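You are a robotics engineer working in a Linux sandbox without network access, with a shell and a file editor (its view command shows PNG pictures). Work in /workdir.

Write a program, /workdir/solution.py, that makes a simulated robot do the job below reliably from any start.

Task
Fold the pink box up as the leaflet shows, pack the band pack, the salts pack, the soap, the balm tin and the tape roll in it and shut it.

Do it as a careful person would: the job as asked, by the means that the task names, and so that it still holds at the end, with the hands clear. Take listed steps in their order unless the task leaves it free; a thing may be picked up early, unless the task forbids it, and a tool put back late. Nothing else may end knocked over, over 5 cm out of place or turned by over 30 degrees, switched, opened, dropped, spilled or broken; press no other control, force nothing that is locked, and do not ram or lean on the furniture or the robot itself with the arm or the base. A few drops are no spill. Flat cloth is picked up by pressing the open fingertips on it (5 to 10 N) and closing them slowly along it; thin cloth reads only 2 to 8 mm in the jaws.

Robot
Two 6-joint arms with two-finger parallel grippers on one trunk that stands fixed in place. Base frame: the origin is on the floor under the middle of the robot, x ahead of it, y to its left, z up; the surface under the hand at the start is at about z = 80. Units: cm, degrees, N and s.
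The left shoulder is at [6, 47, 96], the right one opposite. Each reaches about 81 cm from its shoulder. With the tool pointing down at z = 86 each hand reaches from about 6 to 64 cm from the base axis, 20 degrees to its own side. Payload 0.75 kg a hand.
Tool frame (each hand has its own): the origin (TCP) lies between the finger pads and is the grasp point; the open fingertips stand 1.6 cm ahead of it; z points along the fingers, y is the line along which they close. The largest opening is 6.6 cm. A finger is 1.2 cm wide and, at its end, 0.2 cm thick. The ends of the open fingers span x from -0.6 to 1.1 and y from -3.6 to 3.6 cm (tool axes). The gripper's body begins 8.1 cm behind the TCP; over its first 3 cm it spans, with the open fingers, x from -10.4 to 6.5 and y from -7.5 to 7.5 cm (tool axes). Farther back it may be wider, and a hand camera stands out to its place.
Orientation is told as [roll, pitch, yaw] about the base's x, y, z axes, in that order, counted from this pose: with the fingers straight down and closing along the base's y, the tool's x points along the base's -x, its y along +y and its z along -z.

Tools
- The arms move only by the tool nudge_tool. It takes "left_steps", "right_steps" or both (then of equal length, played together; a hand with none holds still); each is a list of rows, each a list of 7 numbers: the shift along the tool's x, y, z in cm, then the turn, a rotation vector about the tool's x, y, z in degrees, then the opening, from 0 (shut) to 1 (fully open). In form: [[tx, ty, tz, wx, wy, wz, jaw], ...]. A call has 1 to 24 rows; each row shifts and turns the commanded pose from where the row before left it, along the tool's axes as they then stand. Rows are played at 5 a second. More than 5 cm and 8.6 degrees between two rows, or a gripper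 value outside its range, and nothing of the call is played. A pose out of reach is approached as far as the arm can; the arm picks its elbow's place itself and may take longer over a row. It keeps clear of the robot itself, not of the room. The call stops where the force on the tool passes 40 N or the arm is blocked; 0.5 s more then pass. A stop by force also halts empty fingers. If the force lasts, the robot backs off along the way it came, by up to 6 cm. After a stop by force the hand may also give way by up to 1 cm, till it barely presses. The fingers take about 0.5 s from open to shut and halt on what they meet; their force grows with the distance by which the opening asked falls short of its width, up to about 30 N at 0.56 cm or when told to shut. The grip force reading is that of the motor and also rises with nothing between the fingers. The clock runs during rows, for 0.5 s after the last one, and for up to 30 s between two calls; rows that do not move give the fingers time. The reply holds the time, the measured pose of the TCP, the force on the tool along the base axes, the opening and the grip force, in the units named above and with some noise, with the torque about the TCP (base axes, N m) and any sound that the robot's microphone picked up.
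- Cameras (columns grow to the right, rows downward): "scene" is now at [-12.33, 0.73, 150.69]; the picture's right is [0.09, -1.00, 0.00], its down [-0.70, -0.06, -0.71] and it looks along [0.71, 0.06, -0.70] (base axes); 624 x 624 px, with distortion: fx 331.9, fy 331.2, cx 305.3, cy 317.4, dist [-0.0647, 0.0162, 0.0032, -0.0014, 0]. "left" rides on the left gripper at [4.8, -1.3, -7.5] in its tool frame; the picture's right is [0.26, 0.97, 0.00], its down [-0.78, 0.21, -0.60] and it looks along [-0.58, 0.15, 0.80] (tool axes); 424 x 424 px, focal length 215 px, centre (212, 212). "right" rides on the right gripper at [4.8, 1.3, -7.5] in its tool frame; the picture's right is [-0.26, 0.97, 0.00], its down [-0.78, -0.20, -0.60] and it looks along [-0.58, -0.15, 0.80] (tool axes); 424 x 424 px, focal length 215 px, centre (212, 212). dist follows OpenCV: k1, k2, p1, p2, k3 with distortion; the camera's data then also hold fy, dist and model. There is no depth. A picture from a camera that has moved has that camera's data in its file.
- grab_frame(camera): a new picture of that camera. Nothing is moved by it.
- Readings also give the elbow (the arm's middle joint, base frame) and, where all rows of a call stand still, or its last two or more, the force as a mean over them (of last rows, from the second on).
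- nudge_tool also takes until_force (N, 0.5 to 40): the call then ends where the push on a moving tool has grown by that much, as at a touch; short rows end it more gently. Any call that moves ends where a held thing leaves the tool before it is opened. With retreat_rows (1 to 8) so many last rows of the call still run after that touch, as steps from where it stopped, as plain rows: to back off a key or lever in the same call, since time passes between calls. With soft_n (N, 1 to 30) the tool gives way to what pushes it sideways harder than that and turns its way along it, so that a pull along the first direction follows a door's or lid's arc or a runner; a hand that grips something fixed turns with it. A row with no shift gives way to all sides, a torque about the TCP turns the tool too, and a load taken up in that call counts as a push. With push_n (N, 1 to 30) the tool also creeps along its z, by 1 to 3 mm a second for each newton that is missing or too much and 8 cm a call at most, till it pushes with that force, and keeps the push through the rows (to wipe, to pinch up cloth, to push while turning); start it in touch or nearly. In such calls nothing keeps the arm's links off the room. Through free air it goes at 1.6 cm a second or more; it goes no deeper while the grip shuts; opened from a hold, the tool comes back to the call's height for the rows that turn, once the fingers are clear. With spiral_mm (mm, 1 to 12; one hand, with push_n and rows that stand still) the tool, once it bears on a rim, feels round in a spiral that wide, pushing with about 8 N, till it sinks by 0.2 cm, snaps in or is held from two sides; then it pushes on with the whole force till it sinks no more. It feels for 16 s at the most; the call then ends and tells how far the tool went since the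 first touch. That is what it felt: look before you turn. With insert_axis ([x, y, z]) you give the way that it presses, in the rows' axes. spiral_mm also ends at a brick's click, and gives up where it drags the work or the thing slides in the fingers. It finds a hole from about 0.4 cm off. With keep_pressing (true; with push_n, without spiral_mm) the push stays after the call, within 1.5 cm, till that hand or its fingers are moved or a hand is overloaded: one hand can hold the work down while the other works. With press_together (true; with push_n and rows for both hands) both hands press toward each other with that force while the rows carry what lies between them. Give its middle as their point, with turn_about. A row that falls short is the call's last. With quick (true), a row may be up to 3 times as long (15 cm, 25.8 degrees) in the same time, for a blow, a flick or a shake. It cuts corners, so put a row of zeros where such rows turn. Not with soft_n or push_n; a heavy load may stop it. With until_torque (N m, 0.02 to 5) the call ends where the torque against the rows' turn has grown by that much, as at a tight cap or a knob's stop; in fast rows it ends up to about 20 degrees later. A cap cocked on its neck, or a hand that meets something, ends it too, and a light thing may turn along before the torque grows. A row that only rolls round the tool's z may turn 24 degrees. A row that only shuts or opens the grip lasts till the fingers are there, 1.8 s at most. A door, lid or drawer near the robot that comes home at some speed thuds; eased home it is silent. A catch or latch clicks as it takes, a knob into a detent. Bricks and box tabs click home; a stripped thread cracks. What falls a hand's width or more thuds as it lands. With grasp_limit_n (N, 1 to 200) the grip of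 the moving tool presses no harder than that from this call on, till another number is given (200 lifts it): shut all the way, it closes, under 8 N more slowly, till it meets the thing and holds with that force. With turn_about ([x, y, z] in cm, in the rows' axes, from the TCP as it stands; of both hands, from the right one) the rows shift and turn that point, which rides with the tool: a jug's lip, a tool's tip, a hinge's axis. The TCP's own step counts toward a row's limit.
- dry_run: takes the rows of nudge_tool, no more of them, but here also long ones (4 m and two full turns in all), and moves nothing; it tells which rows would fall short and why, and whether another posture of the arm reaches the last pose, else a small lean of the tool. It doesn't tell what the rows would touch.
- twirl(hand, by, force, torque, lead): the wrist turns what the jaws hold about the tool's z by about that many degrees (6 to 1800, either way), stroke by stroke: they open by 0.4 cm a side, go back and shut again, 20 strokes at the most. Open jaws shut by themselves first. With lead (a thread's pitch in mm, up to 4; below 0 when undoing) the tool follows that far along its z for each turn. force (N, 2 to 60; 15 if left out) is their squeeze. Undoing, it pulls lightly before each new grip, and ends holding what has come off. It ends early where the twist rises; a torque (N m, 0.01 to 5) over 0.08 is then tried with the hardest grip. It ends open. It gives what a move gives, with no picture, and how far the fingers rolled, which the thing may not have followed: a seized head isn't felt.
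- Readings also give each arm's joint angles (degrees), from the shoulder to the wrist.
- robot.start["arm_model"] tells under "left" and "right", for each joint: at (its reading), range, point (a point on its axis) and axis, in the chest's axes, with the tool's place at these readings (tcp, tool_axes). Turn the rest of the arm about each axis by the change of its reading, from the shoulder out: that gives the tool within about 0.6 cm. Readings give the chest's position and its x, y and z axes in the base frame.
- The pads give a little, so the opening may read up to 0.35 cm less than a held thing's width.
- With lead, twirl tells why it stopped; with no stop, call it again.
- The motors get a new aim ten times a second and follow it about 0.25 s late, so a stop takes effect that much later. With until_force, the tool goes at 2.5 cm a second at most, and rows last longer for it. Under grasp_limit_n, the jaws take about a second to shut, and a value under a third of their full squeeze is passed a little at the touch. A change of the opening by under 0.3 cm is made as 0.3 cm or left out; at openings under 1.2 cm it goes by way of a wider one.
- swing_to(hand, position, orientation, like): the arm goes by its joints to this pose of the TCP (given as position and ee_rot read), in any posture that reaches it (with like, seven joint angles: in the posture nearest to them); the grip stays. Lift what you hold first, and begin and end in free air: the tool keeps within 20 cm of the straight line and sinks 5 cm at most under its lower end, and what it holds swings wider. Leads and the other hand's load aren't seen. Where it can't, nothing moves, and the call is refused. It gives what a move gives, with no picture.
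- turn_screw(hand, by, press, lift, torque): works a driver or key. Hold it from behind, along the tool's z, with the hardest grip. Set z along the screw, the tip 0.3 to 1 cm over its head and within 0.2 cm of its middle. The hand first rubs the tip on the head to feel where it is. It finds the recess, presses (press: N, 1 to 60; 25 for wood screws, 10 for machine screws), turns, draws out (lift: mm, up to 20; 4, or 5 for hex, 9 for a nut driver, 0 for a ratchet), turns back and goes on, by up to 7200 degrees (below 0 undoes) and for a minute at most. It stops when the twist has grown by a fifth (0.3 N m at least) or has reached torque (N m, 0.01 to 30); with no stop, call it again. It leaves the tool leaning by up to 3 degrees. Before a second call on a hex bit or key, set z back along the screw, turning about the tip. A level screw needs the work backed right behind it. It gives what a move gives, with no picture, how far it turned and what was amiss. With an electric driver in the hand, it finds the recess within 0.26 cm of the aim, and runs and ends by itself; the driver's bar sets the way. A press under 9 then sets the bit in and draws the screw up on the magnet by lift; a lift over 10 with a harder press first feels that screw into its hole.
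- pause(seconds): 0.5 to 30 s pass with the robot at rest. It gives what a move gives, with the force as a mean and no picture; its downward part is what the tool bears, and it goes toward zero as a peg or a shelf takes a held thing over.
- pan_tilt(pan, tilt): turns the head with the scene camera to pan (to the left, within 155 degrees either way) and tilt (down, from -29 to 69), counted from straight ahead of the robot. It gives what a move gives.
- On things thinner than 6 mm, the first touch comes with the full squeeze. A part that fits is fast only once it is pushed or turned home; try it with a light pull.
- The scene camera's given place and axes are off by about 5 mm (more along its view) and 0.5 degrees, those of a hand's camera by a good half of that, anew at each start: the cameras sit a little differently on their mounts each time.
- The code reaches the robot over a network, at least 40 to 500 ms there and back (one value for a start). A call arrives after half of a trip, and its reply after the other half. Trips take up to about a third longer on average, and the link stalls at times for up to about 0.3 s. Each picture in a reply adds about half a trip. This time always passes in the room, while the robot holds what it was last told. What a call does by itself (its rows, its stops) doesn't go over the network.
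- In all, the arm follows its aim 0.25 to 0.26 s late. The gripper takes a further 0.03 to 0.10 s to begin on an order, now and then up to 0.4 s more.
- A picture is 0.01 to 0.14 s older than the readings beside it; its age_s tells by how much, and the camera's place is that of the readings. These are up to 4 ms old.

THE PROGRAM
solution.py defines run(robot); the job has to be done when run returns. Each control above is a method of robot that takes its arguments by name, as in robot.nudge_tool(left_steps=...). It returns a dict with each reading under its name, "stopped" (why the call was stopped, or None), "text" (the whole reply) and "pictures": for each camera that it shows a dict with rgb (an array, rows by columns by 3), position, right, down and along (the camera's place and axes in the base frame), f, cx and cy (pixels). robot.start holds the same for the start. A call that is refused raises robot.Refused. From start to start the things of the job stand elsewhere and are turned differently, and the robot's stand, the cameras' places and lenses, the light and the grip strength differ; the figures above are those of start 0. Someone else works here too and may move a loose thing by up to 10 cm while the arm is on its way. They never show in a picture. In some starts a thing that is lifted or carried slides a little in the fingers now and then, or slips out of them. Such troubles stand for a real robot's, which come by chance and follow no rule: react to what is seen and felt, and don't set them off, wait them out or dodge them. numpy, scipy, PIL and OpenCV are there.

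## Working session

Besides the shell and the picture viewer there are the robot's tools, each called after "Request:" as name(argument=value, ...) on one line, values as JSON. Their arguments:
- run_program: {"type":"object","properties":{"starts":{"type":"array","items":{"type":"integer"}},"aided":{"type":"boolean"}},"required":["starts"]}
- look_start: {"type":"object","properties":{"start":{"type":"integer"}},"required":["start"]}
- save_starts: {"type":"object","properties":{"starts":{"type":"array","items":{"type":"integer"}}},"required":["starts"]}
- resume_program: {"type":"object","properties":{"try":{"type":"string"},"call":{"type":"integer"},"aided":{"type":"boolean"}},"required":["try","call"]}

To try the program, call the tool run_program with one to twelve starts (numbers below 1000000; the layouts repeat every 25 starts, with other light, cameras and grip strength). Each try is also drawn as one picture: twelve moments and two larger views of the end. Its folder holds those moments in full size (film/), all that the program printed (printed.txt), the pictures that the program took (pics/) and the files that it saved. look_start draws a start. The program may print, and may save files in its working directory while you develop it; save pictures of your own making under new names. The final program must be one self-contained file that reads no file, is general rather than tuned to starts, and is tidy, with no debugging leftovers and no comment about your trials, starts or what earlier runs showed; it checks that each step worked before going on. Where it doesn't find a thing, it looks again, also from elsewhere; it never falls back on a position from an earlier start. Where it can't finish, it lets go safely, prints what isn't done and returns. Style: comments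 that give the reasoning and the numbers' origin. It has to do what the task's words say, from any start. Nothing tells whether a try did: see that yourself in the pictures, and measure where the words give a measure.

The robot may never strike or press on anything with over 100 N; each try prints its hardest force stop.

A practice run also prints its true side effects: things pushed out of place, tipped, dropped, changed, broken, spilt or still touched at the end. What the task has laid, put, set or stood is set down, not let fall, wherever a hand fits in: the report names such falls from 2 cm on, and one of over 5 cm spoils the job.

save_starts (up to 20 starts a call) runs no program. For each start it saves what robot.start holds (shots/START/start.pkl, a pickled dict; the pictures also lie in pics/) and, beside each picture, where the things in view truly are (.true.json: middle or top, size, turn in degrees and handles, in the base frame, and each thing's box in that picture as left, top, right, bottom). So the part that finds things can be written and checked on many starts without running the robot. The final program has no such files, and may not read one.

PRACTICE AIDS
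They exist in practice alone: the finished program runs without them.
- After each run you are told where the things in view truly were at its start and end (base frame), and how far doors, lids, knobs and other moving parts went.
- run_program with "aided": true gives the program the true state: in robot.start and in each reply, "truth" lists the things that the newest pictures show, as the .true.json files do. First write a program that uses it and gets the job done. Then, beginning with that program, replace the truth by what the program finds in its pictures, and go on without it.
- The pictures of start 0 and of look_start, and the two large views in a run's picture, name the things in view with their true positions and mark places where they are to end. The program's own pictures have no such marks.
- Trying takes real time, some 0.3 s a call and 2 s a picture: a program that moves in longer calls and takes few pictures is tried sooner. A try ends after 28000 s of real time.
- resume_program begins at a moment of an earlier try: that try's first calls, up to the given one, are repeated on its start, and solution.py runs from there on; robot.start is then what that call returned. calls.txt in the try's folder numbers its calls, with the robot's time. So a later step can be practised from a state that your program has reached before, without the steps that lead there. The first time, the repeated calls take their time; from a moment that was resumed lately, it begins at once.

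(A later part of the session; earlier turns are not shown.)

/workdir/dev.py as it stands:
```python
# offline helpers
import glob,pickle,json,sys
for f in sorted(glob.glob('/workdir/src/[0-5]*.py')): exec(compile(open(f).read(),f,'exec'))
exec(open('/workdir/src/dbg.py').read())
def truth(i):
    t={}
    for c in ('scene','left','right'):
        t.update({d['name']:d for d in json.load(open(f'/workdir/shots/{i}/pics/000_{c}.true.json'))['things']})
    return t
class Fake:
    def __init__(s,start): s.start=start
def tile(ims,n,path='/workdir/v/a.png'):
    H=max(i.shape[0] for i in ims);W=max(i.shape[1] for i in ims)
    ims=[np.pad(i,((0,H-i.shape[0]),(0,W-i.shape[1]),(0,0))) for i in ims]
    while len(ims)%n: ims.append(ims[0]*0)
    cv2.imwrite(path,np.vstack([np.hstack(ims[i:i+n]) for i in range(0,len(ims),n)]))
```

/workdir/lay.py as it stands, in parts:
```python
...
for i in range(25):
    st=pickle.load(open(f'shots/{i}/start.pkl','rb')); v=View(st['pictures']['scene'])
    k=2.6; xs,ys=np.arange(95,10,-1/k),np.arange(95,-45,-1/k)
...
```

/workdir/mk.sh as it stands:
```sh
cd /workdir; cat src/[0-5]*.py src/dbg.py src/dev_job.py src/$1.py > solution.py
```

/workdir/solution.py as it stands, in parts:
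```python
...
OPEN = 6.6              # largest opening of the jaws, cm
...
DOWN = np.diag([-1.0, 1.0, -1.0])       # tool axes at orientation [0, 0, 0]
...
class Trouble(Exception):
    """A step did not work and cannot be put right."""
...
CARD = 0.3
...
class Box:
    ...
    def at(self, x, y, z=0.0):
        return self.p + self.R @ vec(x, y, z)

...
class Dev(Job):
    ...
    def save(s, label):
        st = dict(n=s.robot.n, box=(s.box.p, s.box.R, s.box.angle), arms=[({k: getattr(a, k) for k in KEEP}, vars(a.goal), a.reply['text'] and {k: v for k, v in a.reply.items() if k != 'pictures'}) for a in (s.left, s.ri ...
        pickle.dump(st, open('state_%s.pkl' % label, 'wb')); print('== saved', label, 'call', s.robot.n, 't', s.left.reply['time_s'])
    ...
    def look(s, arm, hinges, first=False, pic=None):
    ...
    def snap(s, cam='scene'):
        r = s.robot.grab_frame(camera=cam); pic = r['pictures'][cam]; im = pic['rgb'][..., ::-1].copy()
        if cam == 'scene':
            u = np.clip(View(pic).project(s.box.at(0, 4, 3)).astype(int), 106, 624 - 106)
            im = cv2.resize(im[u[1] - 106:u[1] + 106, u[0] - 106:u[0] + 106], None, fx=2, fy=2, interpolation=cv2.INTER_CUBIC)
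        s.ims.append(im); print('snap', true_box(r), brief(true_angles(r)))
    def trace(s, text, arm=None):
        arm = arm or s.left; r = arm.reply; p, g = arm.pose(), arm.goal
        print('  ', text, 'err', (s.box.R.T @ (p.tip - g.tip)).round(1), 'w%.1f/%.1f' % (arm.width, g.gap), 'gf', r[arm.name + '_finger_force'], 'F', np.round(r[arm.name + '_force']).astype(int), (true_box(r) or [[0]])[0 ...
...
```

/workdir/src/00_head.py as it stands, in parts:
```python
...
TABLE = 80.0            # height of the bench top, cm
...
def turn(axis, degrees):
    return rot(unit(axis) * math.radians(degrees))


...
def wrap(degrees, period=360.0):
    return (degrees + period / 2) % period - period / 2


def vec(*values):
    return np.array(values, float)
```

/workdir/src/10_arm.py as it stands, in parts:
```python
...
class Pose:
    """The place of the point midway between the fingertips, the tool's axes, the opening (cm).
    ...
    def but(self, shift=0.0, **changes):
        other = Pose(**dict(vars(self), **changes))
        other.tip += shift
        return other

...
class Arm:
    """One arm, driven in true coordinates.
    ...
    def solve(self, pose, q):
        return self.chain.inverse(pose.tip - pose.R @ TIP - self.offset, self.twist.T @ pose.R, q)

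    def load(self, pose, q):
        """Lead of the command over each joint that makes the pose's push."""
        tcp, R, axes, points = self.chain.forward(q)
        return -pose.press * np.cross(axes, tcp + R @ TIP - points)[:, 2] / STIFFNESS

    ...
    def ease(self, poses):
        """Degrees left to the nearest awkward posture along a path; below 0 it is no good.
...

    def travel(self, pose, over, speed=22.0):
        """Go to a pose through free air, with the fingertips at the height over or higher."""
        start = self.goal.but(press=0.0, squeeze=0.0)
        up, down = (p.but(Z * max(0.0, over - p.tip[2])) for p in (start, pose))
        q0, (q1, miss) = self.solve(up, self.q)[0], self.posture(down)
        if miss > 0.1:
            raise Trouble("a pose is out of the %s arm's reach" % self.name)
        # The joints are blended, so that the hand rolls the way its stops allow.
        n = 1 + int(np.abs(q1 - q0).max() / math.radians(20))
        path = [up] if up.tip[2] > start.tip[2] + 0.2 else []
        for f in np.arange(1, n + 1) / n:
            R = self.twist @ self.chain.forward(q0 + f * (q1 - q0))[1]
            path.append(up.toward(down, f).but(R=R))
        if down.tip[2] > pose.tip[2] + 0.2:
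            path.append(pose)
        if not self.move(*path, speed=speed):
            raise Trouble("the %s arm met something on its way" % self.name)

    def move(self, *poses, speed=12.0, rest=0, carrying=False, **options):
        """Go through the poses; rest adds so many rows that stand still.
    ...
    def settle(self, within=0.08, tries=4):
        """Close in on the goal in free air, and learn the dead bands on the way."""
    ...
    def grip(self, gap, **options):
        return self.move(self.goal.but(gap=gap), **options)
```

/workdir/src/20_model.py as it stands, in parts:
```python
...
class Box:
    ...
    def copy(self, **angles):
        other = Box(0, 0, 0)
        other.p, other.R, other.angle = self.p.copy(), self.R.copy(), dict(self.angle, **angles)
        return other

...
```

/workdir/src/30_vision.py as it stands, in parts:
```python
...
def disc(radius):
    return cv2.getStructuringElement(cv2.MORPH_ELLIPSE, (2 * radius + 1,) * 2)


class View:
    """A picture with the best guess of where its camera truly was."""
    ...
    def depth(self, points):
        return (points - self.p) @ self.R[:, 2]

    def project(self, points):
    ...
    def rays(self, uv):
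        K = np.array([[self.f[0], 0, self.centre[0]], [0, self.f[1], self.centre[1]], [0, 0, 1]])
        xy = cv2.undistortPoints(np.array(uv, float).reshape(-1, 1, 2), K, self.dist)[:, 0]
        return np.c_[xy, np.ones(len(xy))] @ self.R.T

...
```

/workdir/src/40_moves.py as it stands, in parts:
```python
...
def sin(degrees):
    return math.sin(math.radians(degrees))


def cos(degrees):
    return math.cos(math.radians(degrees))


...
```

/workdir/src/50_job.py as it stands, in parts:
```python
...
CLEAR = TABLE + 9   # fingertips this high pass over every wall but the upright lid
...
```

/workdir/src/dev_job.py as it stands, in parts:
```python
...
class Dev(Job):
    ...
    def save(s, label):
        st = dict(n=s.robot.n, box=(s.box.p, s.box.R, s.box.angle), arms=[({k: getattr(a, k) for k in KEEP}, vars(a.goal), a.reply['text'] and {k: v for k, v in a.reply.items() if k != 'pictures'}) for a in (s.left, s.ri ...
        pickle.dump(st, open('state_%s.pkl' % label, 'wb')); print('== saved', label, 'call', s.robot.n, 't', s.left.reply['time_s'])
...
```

View /workdir/v/a.png

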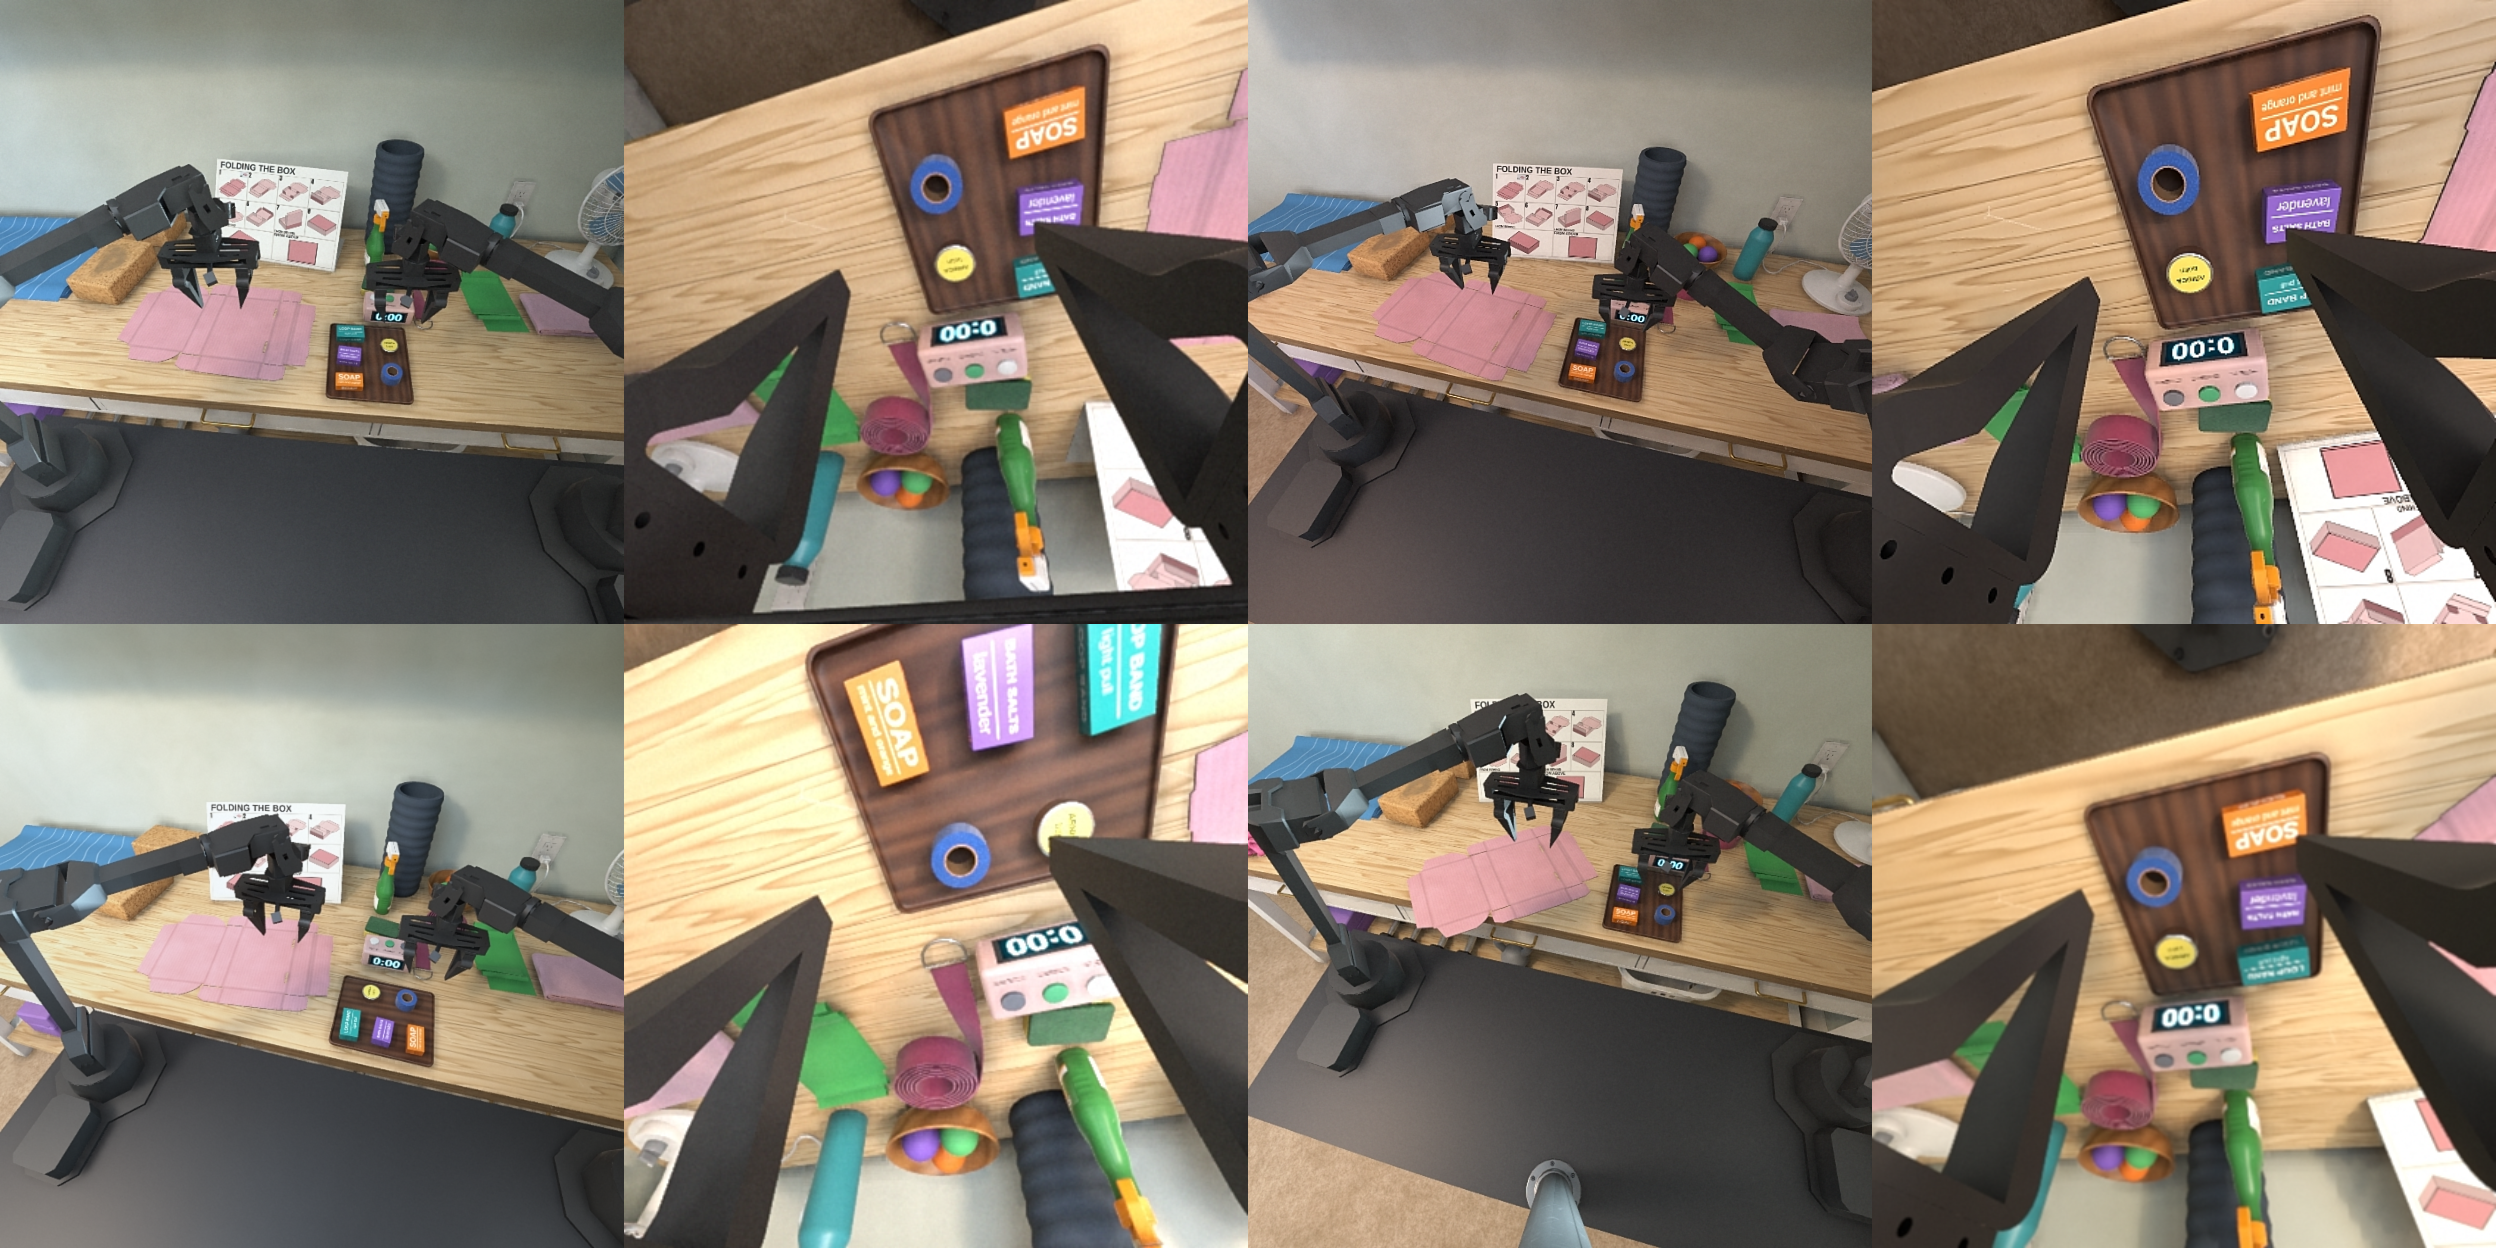

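```bash
cd /workdir && cat > src/35_goods.py <<'E'


# ---------------------------------------------------------------- the goods

COMPASS = np.array([(math.cos(a), math.sin(a)) for a in np.arange(24) * math.pi / 12])


class Good:
    """A thing to pack: its size (cm), its colour, and its place in the box's frame.

    p is the middle of its underside, and yaw the direction of its length.
    """

    def __init__(self, name, size, hues, saturation, value, slot, lid_only=False):
        self.name, self.size, self.slot = name, vec(*size), slot
        self.hues, self.saturation, self.value, self.lid_only = hues, saturation, value, lid_only
        self.round = size[0] == size[1]
        self.p, self.yaw, self.lying = None, 0.0, self.size

    def corners(self, size):
        """Points whose hull is the coloured part of the thing."""
        if self.round:
            # The tin's colour is on a label, 0.2 cm inside its rim.
            outline = COMPASS * (size[0] / 2 - 0.2 * self.lid_only)
        else:
            outline = size[:2] / 2 * np.array([(1, 1), (1, -1), (-1, -1), (-1, 1)])
        levels = [size[2]] if self.lid_only else [0.0, size[2]]
        return np.array([(*xy, z) for xy in outline for z in levels])

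    def patches(self, view):
        """Outlines of the patches of its colour."""
        hue, saturation, value = cv2.split(cv2.cvtColor(
            cv2.GaussianBlur(view.rgb.astype(np.float32), (0, 0), 0.7), cv2.COLOR_RGB2HSV))
        low, high = self.hues
        mask = ((hue > low) & (hue < high) & (saturation > self.saturation)
                & (value > self.value * np.percentile(value, 90))).astype(np.uint8)
        # The white print is closed over, and the coloured fringes of edges are rubbed out.
        mask = cv2.morphologyEx(mask, cv2.MORPH_CLOSE, disc(4 if view.arm else 2))
        mask = cv2.morphologyEx(mask, cv2.MORPH_OPEN, disc(2 if view.arm else 1))
        found = cv2.findContours(mask, cv2.RETR_EXTERNAL, cv2.CHAIN_APPROX_SIMPLE)[0]
        return [c[:, 0].astype(float) for c in found if cv2.contourArea(c) > (150 if view.arm else 25)]

    def match(self, view, outline, size, z):
        """Place and turn the thing so that it reaches as far as the patch in every direction.

        Returns the misfit in cm, the place and the yaw. Its height is free by a few mm.
        """
        extent = (outline @ COMPASS.T).max(0) + 0.4
        ray = view.rays((outline.min(0) + outline.max(0)) / 2)[0]
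        if ray[2] > -0.2:
            return math.inf, None, 0.0
        middle = view.p + ray * (z + size[2] / 2 - view.p[2]) / ray[2]
        scale, corners = view.depth(middle) / view.f[0], self.corners(size)

        def miss(s):
            points = corners @ turn(Z, s[3]).T + s[:3]
            return ((view.project(points) @ COMPASS.T).max(0) - extent) * scale

        def prior(s):
            return vec(0, 0, (s[2] - z) / 2, 0)

        best = (math.inf, None, 0.0)
        for yaw in (0.0,) if self.round else (0.0, 45.0, 90.0, 135.0):
            s = vec(*middle[:2], z, yaw)
            for _ in range(7):
                r = miss(s)
                J = np.array([(miss(s + e) - r) / e.sum() for e in np.diag([0.02, 0.02, 0.02, 0.5])]).T
                w = 1 / (1 + (r / 0.3) ** 2)        # a hidden corner must not pull
                s -= np.linalg.solve((J.T * w) @ J + np.diag([1e-3, 1e-3, 0.5, 1e-4]), (J.T * w) @ r + prior(s))
            misfit = np.abs(miss(s)).mean() + 0.1 * abs(s[2] - z)
            if misfit < best[0]:
                best = misfit, s[:3], wrap(s[3], 180)
        return best

    def find(self, view, within=None):
        """Look for it in a picture, on the bench and, if told so, near where it last was."""
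        found = []
        for outline in self.patches(view):
            # Bench, box floor and tray lie within 0.4 cm of each other.
            misfit, p, yaw = self.match(view, outline, self.size, TABLE + 0.3)
            if misfit < 0.45 and 15 < p[0] < 68 and -45 < p[1] < 60:
                away = 0.0 if self.p is None else np.linalg.norm((p - self.p)[:2])
                if within is None or away < within:
                    found.append((misfit + 0.005 * away, p, yaw))
        if found:
            self.misfit, self.p, self.yaw = min(found, key=lambda f: f[0])
        return bool(found)


def make_goods():
    """Hues are in degrees. The slots leave room for the fingers on both sides of each thing."""
    return [Good("band pack", (7.0, 4.0, 2.2), (155, 200), 0.28, 0.15, (-4.6, 3.3)),
            Good("salts pack", (5.6, 4.0, 2.4), (248, 305), 0.22, 0.2, (-5.6, -2.7)),
            Good("soap", (6.2, 3.6, 1.9), (14, 42), 0.55, 0.7, (4.6, 3.3)),
            Good("balm tin", (4.4, 4.4, 1.9), (42, 70), 0.33, 0.55, (0.8, -2.7), lid_only=True),
            Good("tape roll", (4.6, 4.6, 2.5), (205, 245), 0.3, 0.25, (6.5, -2.7))]
E
cat > t2.py <<'E'
exec(open('dev.py').read())
import time
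ims=[]
for i in range(25):
    t=truth(i); st=pickle.load(open(f'shots/{i}/start.pkl','rb'))
    arm=Arm(Fake(st),'right')
    for cam,a in (('scene',None),('right',arm)):
        v=View(st['pictures'][cam],a); s=''
        for g in make_goods():
            ok=g.find(v)
            if ok:
                e=g.p-vec(*t[g.name]['centre'][:2],80.4)
                s+=' | %4.1f %4.1f %4.1f %3.0f m%.2f'%(*e,0 if g.round else wrap(g.yaw-t[g.name]['yaw'],180),g.misfit)
            else: s+=' |         none            '
        print('%2d'%i,cam[0],s)
E
time python3 t2.py
```

```text
 0 s  | -0.2  1.1 -0.3   1 m0.19 | -0.2  1.1 -0.3   3 m0.21 |  0.1  1.0 -0.4   0 m0.34 | -0.7  1.2 -0.1   0 m0.06 | -0.2  1.0 -0.3   0 m0.16
 0 r  |         none             |  0.8 -0.3 -0.1   2 m0.06 |  0.9 -0.5 -0.7  -1 m0.40 |  1.1 -0.4  0.0   0 m0.13 |  0.9 -0.6  0.1   0 m0.11
 1 s  |  0.8 -0.1 -0.4   2 m0.34 |  0.5 -0.1 -0.3 -26 m0.38 |  0.5 -0.0 -0.3   6 m0.35 |  0.5 -0.4 -0.3   0 m0.37 |         none            
 1 r  |         none             |  1.1  0.7 -0.3  -1 m0.08 |  1.0  0.9 -0.5  -5 m0.18 |  0.4  0.5  0.0   0 m0.06 |  0.5  0.8 -0.1   0 m0.06
 2 s  |  0.8 -0.6 -0.4   3 m0.21 |  0.8 -0.5 -0.2   4 m0.11 |  0.7 -0.5 -0.4   5 m0.45 |  0.4 -0.6 -0.0   0 m0.08 |  0.7 -0.6 -0.2   0 m0.12
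 2 r  |  1.3 -0.1 -0.2  -1 m0.10 |  1.7 -0.7 -0.4 -81 m0.43 |  0.8  0.0 -0.4  -1 m0.09 |  0.8 -0.4  0.2   0 m0.13 |  0.8 -0.4  0.0   0 m0.12
 3 s  |  1.5  0.1 -0.3   1 m0.15 |  1.2  0.3 -0.2   1 m0.12 |  1.4  0.3 -0.4  -2 m0.35 |  0.9  0.1 -0.1   0 m0.04 |  1.1  0.0 -0.2   0 m0.14
 3 r  |         none             |  0.6 -0.3 -0.3  -2 m0.09 |  0.6  0.3 -0.5  -3 m0.11 | -0.2 -0.5  0.0   0 m0.06 |  0.1 -0.1 -0.1   0 m0.08
 4 s  |  1.0 -1.1 -0.3   3 m0.19 |  1.0 -1.0 -0.3   0 m0.23 |  0.8 -1.1 -0.4   5 m0.35 |  0.7 -1.0 -0.2   0 m0.10 |  0.9 -1.2 -0.3   0 m0.21
 4 r  |  0.3 -0.2 -0.6  -1 m0.25 |         none             |  0.1 -0.3 -0.4  -2 m0.28 | -0.1 -0.2  0.1   0 m0.13 |  0.3 -0.5 -0.2   0 m0.11
 5 s  | -0.0 -0.6 -0.3   4 m0.22 |  0.0 -0.6 -0.3   4 m0.19 |  0.2 -0.5 -0.4   6 m0.26 | -0.5 -0.5  0.1   0 m0.17 |  0.1 -0.6 -0.2   0 m0.14
 5 r  |         none             | -0.8  0.3 -0.2  -1 m0.06 |         none             | -1.2  0.1  0.1   0 m0.07 | -1.1  0.2  0.1   0 m0.09
 6 s  |  0.4 -1.0 -0.3   2 m0.16 |  0.5 -1.2 -0.4   2 m0.19 |  0.8 -1.5 -0.4  -3 m0.32 |         none             |  0.8 -1.5 -0.3   0 m0.22
 6 r  |  2.1  0.8 -0.2   1 m0.06 |  2.2  0.7 -0.1  -0 m0.05 |  2.3  0.5 -0.6  -2 m0.18 |  2.4  0.8  0.2   0 m0.14 |  3.0  0.2 -0.2   0 m0.11
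 7 s  |  0.2 -0.6 -0.3  -3 m0.31 |  0.1 -0.5  0.1   1 m0.17 |  0.2 -0.6 -0.3   0 m0.43 | -0.0 -0.9 -0.1   0 m0.18 |  0.2 -0.7 -0.2   0 m0.13
 7 r  |         none             |         none             |         none             | -0.4  1.0  0.1   0 m0.14 |  0.1  0.6 -0.2   0 m0.10
 8 s  |  2.0 -0.6 -0.4   1 m0.21 |  2.1 -0.5 -0.4   3 m0.24 |  2.3 -0.2 -0.4   2 m0.34 |  1.6 -0.2 -0.2   0 m0.15 |  2.0 -0.3 -0.3   0 m0.21
 8 r  | -0.6 -2.9 -0.4  -1 m0.13 | -0.6 -2.7 -0.2  -1 m0.09 | -0.1 -2.5 -0.6  -4 m0.27 | -0.6 -2.3  0.0   0 m0.08 | -0.4 -2.2 -0.0   0 m0.11
 9 s  |  0.4  0.1 -0.3   1 m0.14 |  0.4  0.1 -0.1   3 m0.08 |  1.0 -0.0 -0.4  -0 m0.36 |  0.4  0.1 -0.1   0 m0.08 |  0.5  0.1 -0.1   0 m0.07
 9 r  |         none             |  0.9 -0.4 -0.6 -83 m0.38 |         none             |         none             |  0.9 -0.6  0.1   0 m0.13
10 s  |  0.7  0.5 -0.4   1 m0.22 |  0.7  0.6 -0.3   3 m0.18 |  0.8  0.5 -0.3   5 m0.22 |  0.1  0.6 -0.1   0 m0.06 |  0.5  0.4 -0.3   0 m0.21
10 r  |  0.6  2.1 -0.3   0 m0.15 |  0.4  1.7 -0.2   2 m0.09 |  0.1  1.3 -0.3   2 m0.10 |  0.5  1.8 -0.1   0 m0.04 |  0.8  1.2 -0.2   0 m0.12
11 s  |  1.6  1.3 -0.3  -1 m0.23 |  1.7  1.2 -0.4   2 m0.34 |  1.2  1.2 -0.3   2 m0.17 |  0.9  1.2  0.0   0 m0.14 |  1.4  1.0 -0.3   0 m0.31
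11 r  |         none             |  1.0 -0.2 -0.4   4 m0.09 |         none             |  1.9 -0.1  0.0   0 m0.07 |  1.7 -0.7 -0.1   0 m0.07
12 s  |  0.6 -1.1 -0.3   2 m0.21 |  0.5 -1.0 -0.3   4 m0.17 |  0.6 -0.9 -0.4   5 m0.29 |  0.1 -1.0 -0.1   0 m0.06 |  0.5 -1.0 -0.2   0 m0.15
12 r  |  1.2  0.6 -0.3  -4 m0.15 |  0.9  0.9 -0.2  -1 m0.09 |  0.7  1.2 -0.1  -3 m0.05 |  0.4  0.6 -0.3   0 m0.16 |  0.4  0.8 -0.1   0 m0.06
13 s  | -0.7 -0.1 -0.3   2 m0.19 | -0.8 -0.0 -0.2   4 m0.11 | -0.6 -0.0 -0.4   1 m0.30 | -1.2 -0.1  0.0   0 m0.12 | -0.8 -0.2 -0.2   0 m0.11
13 r  |  0.3 -2.0 -0.5   4 m0.16 |  0.2 -2.4 -0.2   3 m0.08 |  0.2 -2.7 -0.5   2 m0.12 |  0.7 -2.2  0.2   0 m0.15 |  1.0 -2.9 -0.1   0 m0.10
14 s  | -0.6 -0.7 -0.3   4 m0.28 | -0.2 -0.6 -0.4   7 m0.30 |         none             | -0.9 -0.4 -0.2   0 m0.17 |         none            
14 r  |  1.9  0.9 -0.2   3 m0.11 |  1.8  0.5 -0.4   0 m0.19 |  1.1  0.1 -0.2   2 m0.09 |  1.9  0.4  0.1   0 m0.11 |  2.1 -0.3 -0.3   0 m0.19
15 s  | -0.8  1.2 -0.3 -46 m0.43 | -0.1  1.1 -0.3   2 m0.15 |         none             | -0.4  1.0 -0.1   0 m0.04 | -0.0  1.0 -0.3   0 m0.34
15 r  |         none             |         none             |         none             | -1.1  1.2 -0.0   0 m0.07 | -0.7  1.0 -0.2   0 m0.11
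16 s  |  1.2 -0.5 -0.2   0 m0.13 |  1.1 -0.5 -0.1   2 m0.10 |  1.3 -0.5 -0.4   3 m0.24 |  0.9 -0.5  0.0   0 m0.17 |  1.0 -0.6 -0.1   0 m0.09
16 r  |         none             |  0.0  1.0 -0.1   0 m0.07 |  0.1  1.3 -0.5  -1 m0.12 | -0.4  0.8  0.0   0 m0.08 | -0.1  0.9 -0.1   0 m0.07
17 s  | -1.0 -0.4 -0.4  -0 m0.31 | -0.8 -0.4 -0.4   6 m0.30 | -0.7 -0.4 -0.4   1 m0.25 | -1.5 -0.2 -0.1   0 m0.05 | -0.8 -0.4 -0.3   0 m0.25
17 r  | -0.6 -1.5 -0.8   0 m0.26 | -0.5 -1.6 -0.6   0 m0.17 | -0.6 -1.7 -0.5   0 m0.11 | -0.7 -1.6 -0.1   0 m0.04 | -0.1 -2.0 -0.3   0 m0.14
18 s  |  0.4 -0.3 -0.3   2 m0.18 |  0.5 -0.3 -0.3   2 m0.17 |  1.0 -0.5 -0.4  -1 m0.35 |  0.1 -0.1 -0.0   0 m0.09 |  0.6 -0.3 -0.3   0 m0.24
18 r  | -1.5  1.7 -0.2   1 m0.07 | -1.3  1.6 -0.1   2 m0.05 | -1.0  1.4 -0.6   1 m0.22 | -1.6  1.8 -0.0   0 m0.07 | -1.2  1.8 -0.3   0 m0.16
19 s  |  0.8 -0.2 -0.3   2 m0.16 |  0.8 -0.2 -0.3   2 m0.16 |  0.9 -0.2 -0.4   4 m0.26 |  0.5 -0.2 -0.1   0 m0.04 |  0.8 -0.3 -0.2   0 m0.12
19 r  | -1.1  0.5 -0.2  -1 m0.08 | -1.2  0.3  0.1   1 m0.07 |         none             | -1.1  0.2 -0.0   0 m0.04 | -1.2 -0.2  0.2   0 m0.13
20 s  |  0.2 -0.1 -0.4   4 m0.28 |  0.2 -0.1 -0.2  -2 m0.15 |  0.6 -0.2 -0.4  -7 m0.42 | -0.3 -0.2  0.0   0 m0.12 |  0.2 -0.3 -0.3   0 m0.21
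20 r  |         none             |         none             |         none             |         none             |         none            
21 s  |         none             |  0.3 -0.6 -0.2   4 m0.12 |  0.6 -0.6 -0.4   5 m0.35 | -0.3 -0.6 -0.0   0 m0.09 |  0.1 -0.7 -0.2   0 m0.15
21 r  |  1.0  0.5 -0.1  -6 m0.10 |  0.6  0.8  0.2  -3 m0.10 |  0.4  1.1 -0.3  -2 m0.12 | -0.1  0.4  0.2   0 m0.16 |  0.3  0.5 -0.3   0 m0.14
22 s  | -0.2 -0.8 -0.4   3 m0.23 | -0.3 -0.7 -0.3   7 m0.20 | -0.3 -0.7 -0.4   3 m0.30 | -0.7 -0.8 -0.2   0 m0.07 | -0.3 -0.9 -0.2   0 m0.18
22 r  |         none             | -0.0  0.5 -0.1  -2 m0.06 |         none             | -0.6 -0.1 -0.2   0 m0.05 | -0.9  0.4  0.3   0 m0.14
23 s  |  0.7  0.4 -0.3   2 m0.18 |  0.5  0.4 -0.3   1 m0.19 |  0.7  0.5 -0.4  -0 m0.36 |  0.2  0.7  0.0   0 m0.15 |  0.6  0.5 -0.3   0 m0.15
23 r  |  0.4  0.1 -0.3   2 m0.10 |  0.1  0.2  0.0  -1 m0.07 |  0.2  0.4 -0.3  -0 m0.09 |  0.3  0.1 -0.3   0 m0.09 |  0.3  0.2 -0.1   0 m0.17
24 s  |  0.6 -0.3 -0.3  -2 m0.24 |  0.6 -0.3 -0.2   1 m0.15 |  0.5 -0.3 -0.3   4 m0.19 |  0.2 -0.4  0.0   0 m0.21 |  0.5 -0.5 -0.2   0 m0.18
24 r  |  0.7  0.2 -0.2  -5 m0.09 |  0.4  0.6 -0.0  -3 m0.06 |  0.4  1.0 -0.4  -4 m0.10 | -0.3  0.3  0.1   0 m0.10 | -0.1  0.6 -0.1   0 m0.08
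real	0m6.680s
user	0m5.939s
sys	0m0.551s
```

```bash
cd /workdir && cat > t2.py <<'E'
exec(open('dev.py').read())
ims=[]
for i,cam in ((1,'scene'),(14,'scene'),(15,'scene'),(21,'scene'),(6,'scene'),(0,'right'),(9,'right'),(17,'right'),(18,'right'),(19,'right')):
    t=truth(i); st=pickle.load(open(f'shots/{i}/start.pkl','rb'))
    v=View(st['pictures'][cam],Arm(Fake(st),'right') if cam=='right' else None)
    k=4 if cam=='scene' else 1.6
    im=cv2.resize(v.rgb[...,::-1].copy(),None,fx=k,fy=k,interpolation=cv2.INTER_CUBIC)
    for g in make_goods():
        for c in g.patches(v): cv2.polylines(im,[np.round((c+.5)*k).astype(np.int32)],True,(0,255,0),1)
    u=(v.project(vec(*t['dark goods tray']['centre']))*k).astype(int); u=np.clip(u,200,im.shape[0]-200)
    ims.append(im[u[1]-200:u[1]+200,u[0]-200:u[0]+200])
tile(ims,5)
E
python3 t2.py
```

```text
(no output)
```

View /workdir/v/a.png

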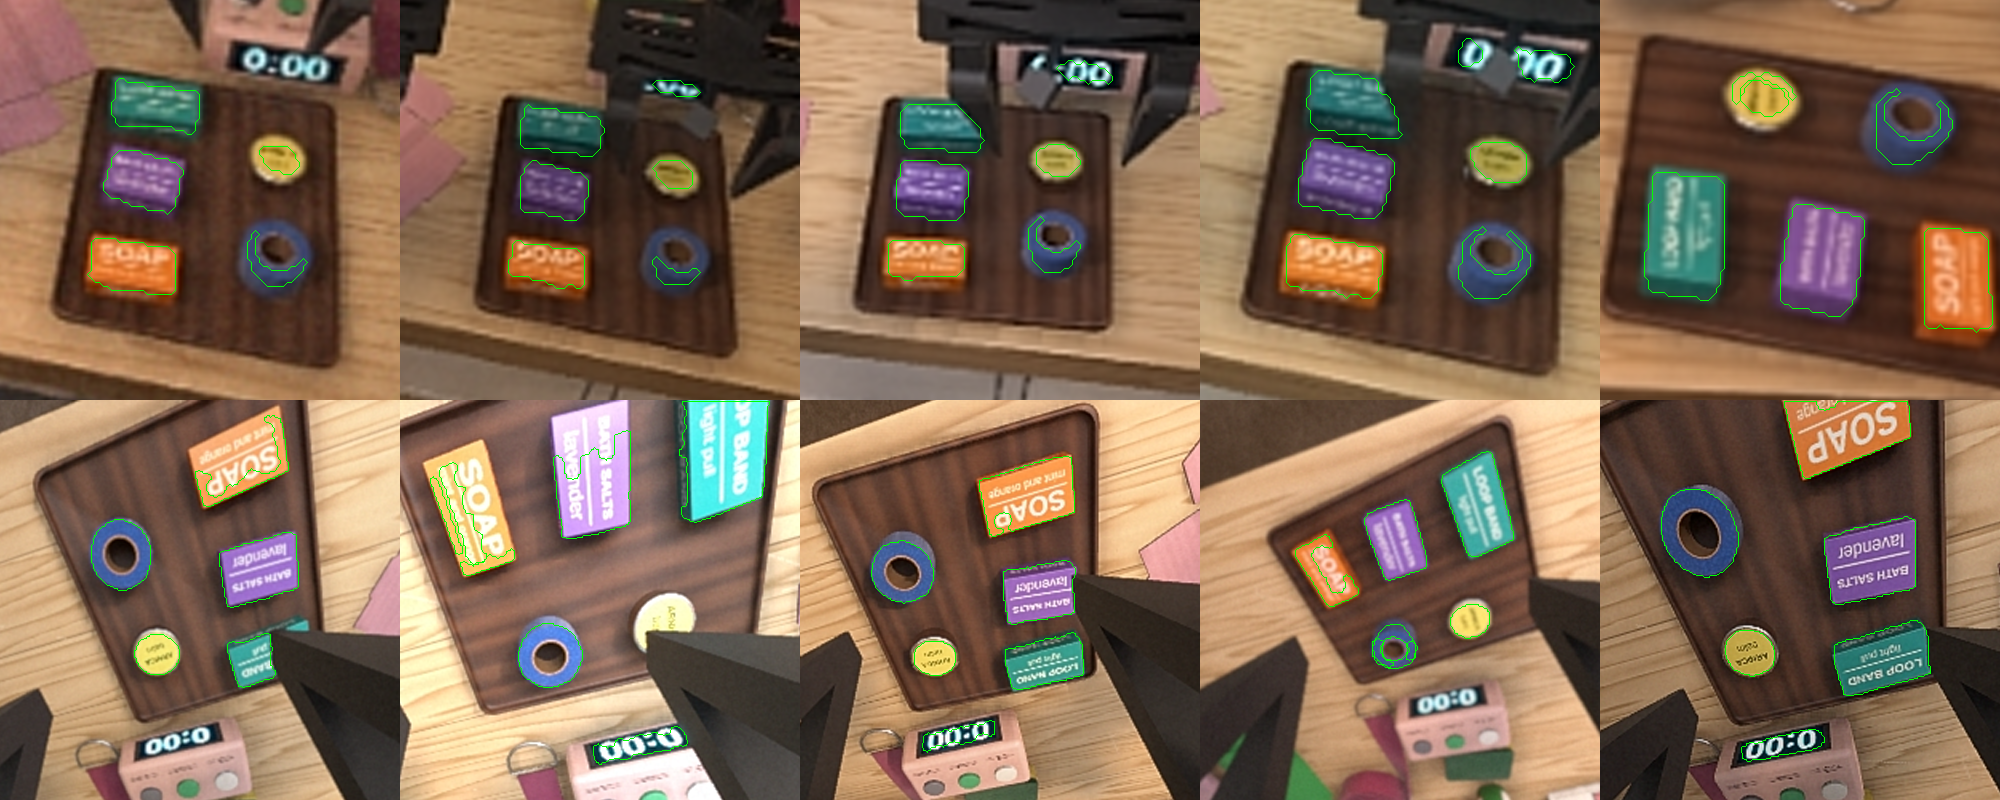

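```bash
cd /workdir && python3 - <<'E'
s=open('src/35_goods.py').read()
a=s.index('    def __init__(self, name'); b=s.index('    def corners')
s=s[:a]+'''    def __init__(self, name, size, hues, slot, lid_only=False):
        self.name, self.size, self.hues, self.slot = name, vec(*size), hues, slot
        self.round, self.lid_only = size[0] == size[1], lid_only
        self.p, self.yaw = None, 0.0

'''+s[b:]
a=s.index('    def patches'); b=s.index('    def match')
s=s[:a]+'''    def patches(self, view):
        """Outlines of the patches of its hue, at several depths of colour, as the light varies."""
        hue, saturation, value = cv2.split(cv2.cvtColor(
            cv2.GaussianBlur(view.rgb.astype(np.float32), (0, 0), 0.7), cv2.COLOR_RGB2HSV))
        depth = saturation * np.sqrt(value / np.percentile(value, 90))
        depth *= (hue > self.hues[0]) & (hue < self.hues[1])
        for level in (0.12, 0.18, 0.26, 0.35, 0.43, 0.5, 0.57):
            raw = (depth > level).astype(np.uint8)
            # The coloured fringes of edges are rubbed out, and the white print is closed over.
            mask = cv2.morphologyEx(raw, cv2.MORPH_CLOSE, disc(3 if view.arm else 1))
            mask = cv2.morphologyEx(mask, cv2.MORPH_OPEN, disc(2 if view.arm else 1))
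            for outline in cv2.findContours(mask, cv2.RETR_EXTERNAL, cv2.CHAIN_APPROX_SIMPLE)[0]:
                hull = cv2.convexHull(outline)
                if cv2.contourArea(hull) > (200 if view.arm else 40):
                    inside = cv2.fillConvexPoly(np.zeros_like(raw), hull, 1) > 0
                    # A patch at a level far below its own colour has merged with something.
                    if raw[inside].mean() > 0.55 and np.percentile(depth[inside], 80) > max(0.22, 1.15 * level):
                        yield hull[:, 0].astype(float)

'''+s[b:]
s=s.replace('''        scale, corners = view.depth(middle) / view.f[0], self.corners(size)
''','''        scale, corners = view.depth(middle) / view.f[0], self.corners(size)
        span = (extent[:12] + extent[12:]).max() * scale / np.linalg.norm(size[:2])
        if not (0.4 < span < 1.8 and 15 < middle[0] < 68 and -45 < middle[1] < 60):
            return math.inf, None, 0.0
''').replace("if misfit < 0.45 and 15 < p[0] < 68 and -45 < p[1] < 60:","if misfit < 0.4:")
a=s.index('    return [Good("band')
s=s[:a]+'''    return [Good("band pack", (7.0, 4.0, 2.2), (140, 205), (-4.6, 3.3)),
            Good("salts pack", (5.6, 4.0, 2.4), (248, 310), (-5.6, -2.7)),
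            Good("soap", (6.2, 3.6, 1.9), (14, 44), (4.6, 3.3)),
            Good("balm tin", (4.4, 4.4, 1.9), (42, 70), (0.8, -2.7), lid_only=True),
            Good("tape roll", (4.6, 4.6, 2.5), (205, 247), (6.5, -2.7))]
'''
open('src/35_goods.py','w').write(s)
E
cat > t2.py <<'E'
exec(open('dev.py').read())
import time
for cam in ('scene','right'):
  E=[]
  for i in range(25):
    t=truth(i); st=pickle.load(open(f'shots/{i}/start.pkl','rb'))
    v=View(st['pictures'][cam],Arm(Fake(st),'right') if cam=='right' else None); e=[]
    for g in make_goods():
        e.append([*(g.p-vec(*t[g.name]['centre'][:2],80.4)),0 if g.round else wrap(g.yaw-t[g.name]['yaw'],180),g.misfit] if g.find(v) else [np.nan]*5)
    e=np.array(e); e[:,:2]-=np.nanmedian(e[:,:2],0); E.append(e)
    bad=[(k,e[k].round(1)) for k in range(5) if not (np.abs(e[k,:2]).max()<1 and abs(e[k,3])<8)]
    if bad: print(cam,i,*['%d:%s'%(k,'none' if np.isnan(x[0]) else x) for k,x in bad])
  print(np.nanmedian(E,0),np.nanmedian(np.abs(E),0))
E
time python3 t2.py 2>&1 | grep -v -i warn
```

```text
  e=np.array(e); e[:,:2]-=np.nanmedian(e[:,:2],0); E.append(e)
scene 6 3:none
scene 11 2:[ 33.3  31.8   0.  -85.4   0.2]
scene 21 0:none
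[[ 0.07 -0.   -0.27  0.78  0.15]
 [ 0.12  0.   -0.27  2.96  0.14]
 [-0.06  0.01 -0.08  0.1   0.1 ]
 [-0.15  0.   -0.13  0.    0.07]
 [ 0.   -0.05 -0.13  0.    0.09]] [[0.07 0.05 0.27 1.34 0.15]
 [0.12 0.03 0.27 2.96 0.14]
 [0.06 0.03 0.08 1.06 0.1 ]
 [0.15 0.03 0.13 0.   0.07]
 [0.   0.05 0.13 0.   0.09]]
right 0 0:none
right 1 0:none 2:[ 0.3  0.  -0.  -8.8  0.1]
right 2 1:none
right 3 0:none
right 4 1:none
right 5 0:none 2:[  0.2   0.   -0.3 -10.4   0.3]
right 7 0:none 1:none
right 9 0:none
right 11 0:none 2:none
right 15 0:none 1:none
right 16 0:none
right 19 2:[  0.5  -0.1  -0.1 -20.6   0.4]
right 20 0:none 1:none 2:none 3:none 4:none
right 22 0:none 2:[  0.3   0.1  -0.2 -13.    0.3]
[[ 0.    0.08 -0.15  0.24  0.09]
 [ 0.    0.   -0.11 -0.29  0.08]
 [-0.03  0.   -0.09 -0.48  0.08]
 [ 0.01  0.02 -0.08  0.    0.05]
 [ 0.   -0.03 -0.05  0.    0.08]] [[0.07 0.16 0.15 1.21 0.09]
 [0.12 0.02 0.14 1.58 0.08]
 [0.14 0.13 0.11 2.09 0.08]
 [0.13 0.14 0.08 0.   0.05]
 [0.15 0.08 0.07 0.   0.08]]
real	0m13.867s
user	0m12.754s
sys	0m0.735s
```

```bash
cd /workdir && python3 - <<'E'
s=open('src/10_arm.py').read()
s=s.replace('''    def travel(self, pose, over, speed=22.0):''','''    def travel(self, pose, over, speed=22.0, carrying=False):''')
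s=s.replace('''        if not self.move(*path, speed=speed):
            raise Trouble("the %s arm met something on its way" % self.name)
''','''        if not self.move(*path, speed=speed, carrying=carrying):
            raise Trouble("the %s arm was stopped on its way" % self.name)
''')
open('src/10_arm.py','w').write(s)
s=open('src/35_goods.py').read()
s=s.replace('''    def corners(''','''    def held(self, p, side, lean, gap=0.0):
        """The hand on it as it lies at p. The hand leans toward side, where its camera is.

        The fingertips stay above the tray's rim, which stands 0.6 cm over its floor.
        """
        height = max(0.75, self.size[2] - 1.45) + 0.5 * sin(lean)
        return Pose(p + height * Z, turn(Z, side - 180) @ turn(Y, -lean) @ DOWN, gap)

    def corners(''')
open('src/35_goods.py','w').write(s)
E
cat > src/55_pack.py <<'E'


    # ------------------------------------------------------------ packing

    def view(self, arm=None):
        name = arm.name if arm else "scene"
        return View(self.robot.grab_frame(camera=name)["pictures"][name], arm)

    def way_to_hold(self, arm, good, steepest, also=None):
        """Side and least lean with which the arm gets at a thing, and also at a place for it."""
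        home = arm.chain.shoulder - good.p
        side = math.degrees(math.atan2(home[1], home[0]))
        if not good.round:
            side += wrap(good.yaw - side, 180)
        for lean in range(0, steepest + 1, 5):
            for s in (side, side + 180)[:2 if lean == 0 else 1]:
                poses = [good.held(good.p, s, lean)] + ([good.held(*also, lean)] if also else [])
                if all(arm.ease([pose.but(8 * Z), pose]) > 2 for pose in poses):
                    return s, lean
        return None

    def pick(self, arm, good, side, lean):
        """Take a thing up, unless it is not where it was last seen."""
        pose = good.held(good.p, side, lean, OPEN)
        arm.travel(pose.but(-6.5 * pose.R[:, 2]), CLEAR)
        before, yaw = good.p, good.yaw
        if not good.find(self.view(arm), within=14):
            good.p = None
            return False
        turned = 0.0 if good.round else wrap(good.yaw - yaw, 180)
        self.trace("found %s %s %.0f m%.2f side %.0f lean %d" % (good.name, good.p, good.yaw, good.misfit, side, lean), arm)
        if np.linalg.norm((good.p - before)[:2]) > 3 or abs(turned) > 15:
            return False
        pose = good.held(good.p, side + turned, lean, min(OPEN, good.size[1] + 1.6))
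        arm.move(pose.but(-2.6 * pose.R[:, 2]))
        arm.settle(0.15, 2)
        if arm.move(pose, speed=6):
            arm.move(pose.but(gap=0), rest=3, grasp_limit_n=GENTLE)
            self.trace("gripped", arm)
            if abs(arm.width - good.size[1] + 0.1) < 0.55:
                return True
        arm.grip(pose.gap)
        arm.move(arm.goal.but(7 * Z))
        return False

    def put(self, arm, good, p, side, lean):
        """Set down what the hand holds. It is pushed a millimetre home, so that it cannot drop."""
        pose = good.held(p, side, lean)
        arm.move(pose.but(CARRY * Z), carrying=True)
        arm.move(pose.but(1.2 * Z), speed=8, carrying=True)
        arm.settle(0.2, 1)
        arm.move(pose.but(-0.1 * Z), speed=4, rest=2)
        self.trace("down", arm)
        arm.move(arm.goal.but(gap=good.size[1] + 1.0), rest=2)
        arm.move(arm.goal.but(-3.5 * pose.R[:, 2]), arm.goal.but(-8.5 * pose.R[:, 2]))
        arm.grip(OPEN)
        good.p, good.yaw = p, side

    def pack(self, good):
        left, right = self.left, self.right
        for _ in range(8):
            if good.p is None:
                self.search(good)
            slot = self.box.at(*good.slot, CARD), self.box.yaw + 180
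            way = self.way_to_hold(left, good, 30, slot)
            if way:
                if self.pick(left, good, *way):
                    lean = way[1]
                    left.travel(good.held(*slot, lean).but((CARRY + 2) * Z), TABLE + CARRY + 1, 18, True)
                    self.look(left, [])
                    self.put(left, good, self.box.at(*good.slot, CARD), self.box.yaw + 180, lean)
                    ok = good.find(self.view(left), within=4)
                    self.trace("packed %s %s" % (ok, (good.p - self.box.p) @ self.box.R))
                    self.snap("left")
                    if ok:
                        return
            else:
                # The right hand brings it to the free bench between the tray and the box.
                spot = self.handover, -90.0
                way = self.way_to_hold(right, good, 35, spot)
                if not way:
                    raise Trouble("the %s is out of reach" % good.name)
                left.travel(Pose(self.box.at(-2, 6, 16), self.box.R @ DOWN, OPEN), CLEAR)
                if self.pick(right, good, *way):
                    right.travel(good.held(*spot, way[1]).but(CARRY * Z), TABLE + CARRY, 18, True)
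                    self.put(right, good, *spot, way[1])
                right.travel(PARKED, TABLE + 14)
        raise Trouble("the %s could not be packed" % good.name)
E
sed -i 's/^CLEAR = .*/&\nGENTLE = 8.0        # N on the goods: their cartons are light\nCARRY = 6.5         # cm that a carried thing is lifted: the walls are 5 cm high\nPARKED = Pose([30, -35, 105], DOWN, OPEN)/' src/50_job.py
cat > src/x11.py <<'E'
def script(J):
    J.load('042_start16', 'ears2')
    J.goods = make_goods()
    J.left.travel(Pose(J.box.at(-2, 10, 16), J.box.R @ DOWN, OPEN), CLEAR)
    v = J.view()
    for g in J.goods: print(g.name, g.find(v), g.p, g.yaw)
    ps = np.array([g.p for g in J.goods])
    J.handover = vec(max(36, ps[:, 0].min() + 2), max(2, ps[:, 1].max() + 11), TABLE)
    for g in J.goods: J.pack(g)
    J.snap(); J.save('packed')
E
sh mk.sh x11; python3 -c "import ast;ast.parse(open('solution.py').read())"
```

```text
(no output)
```

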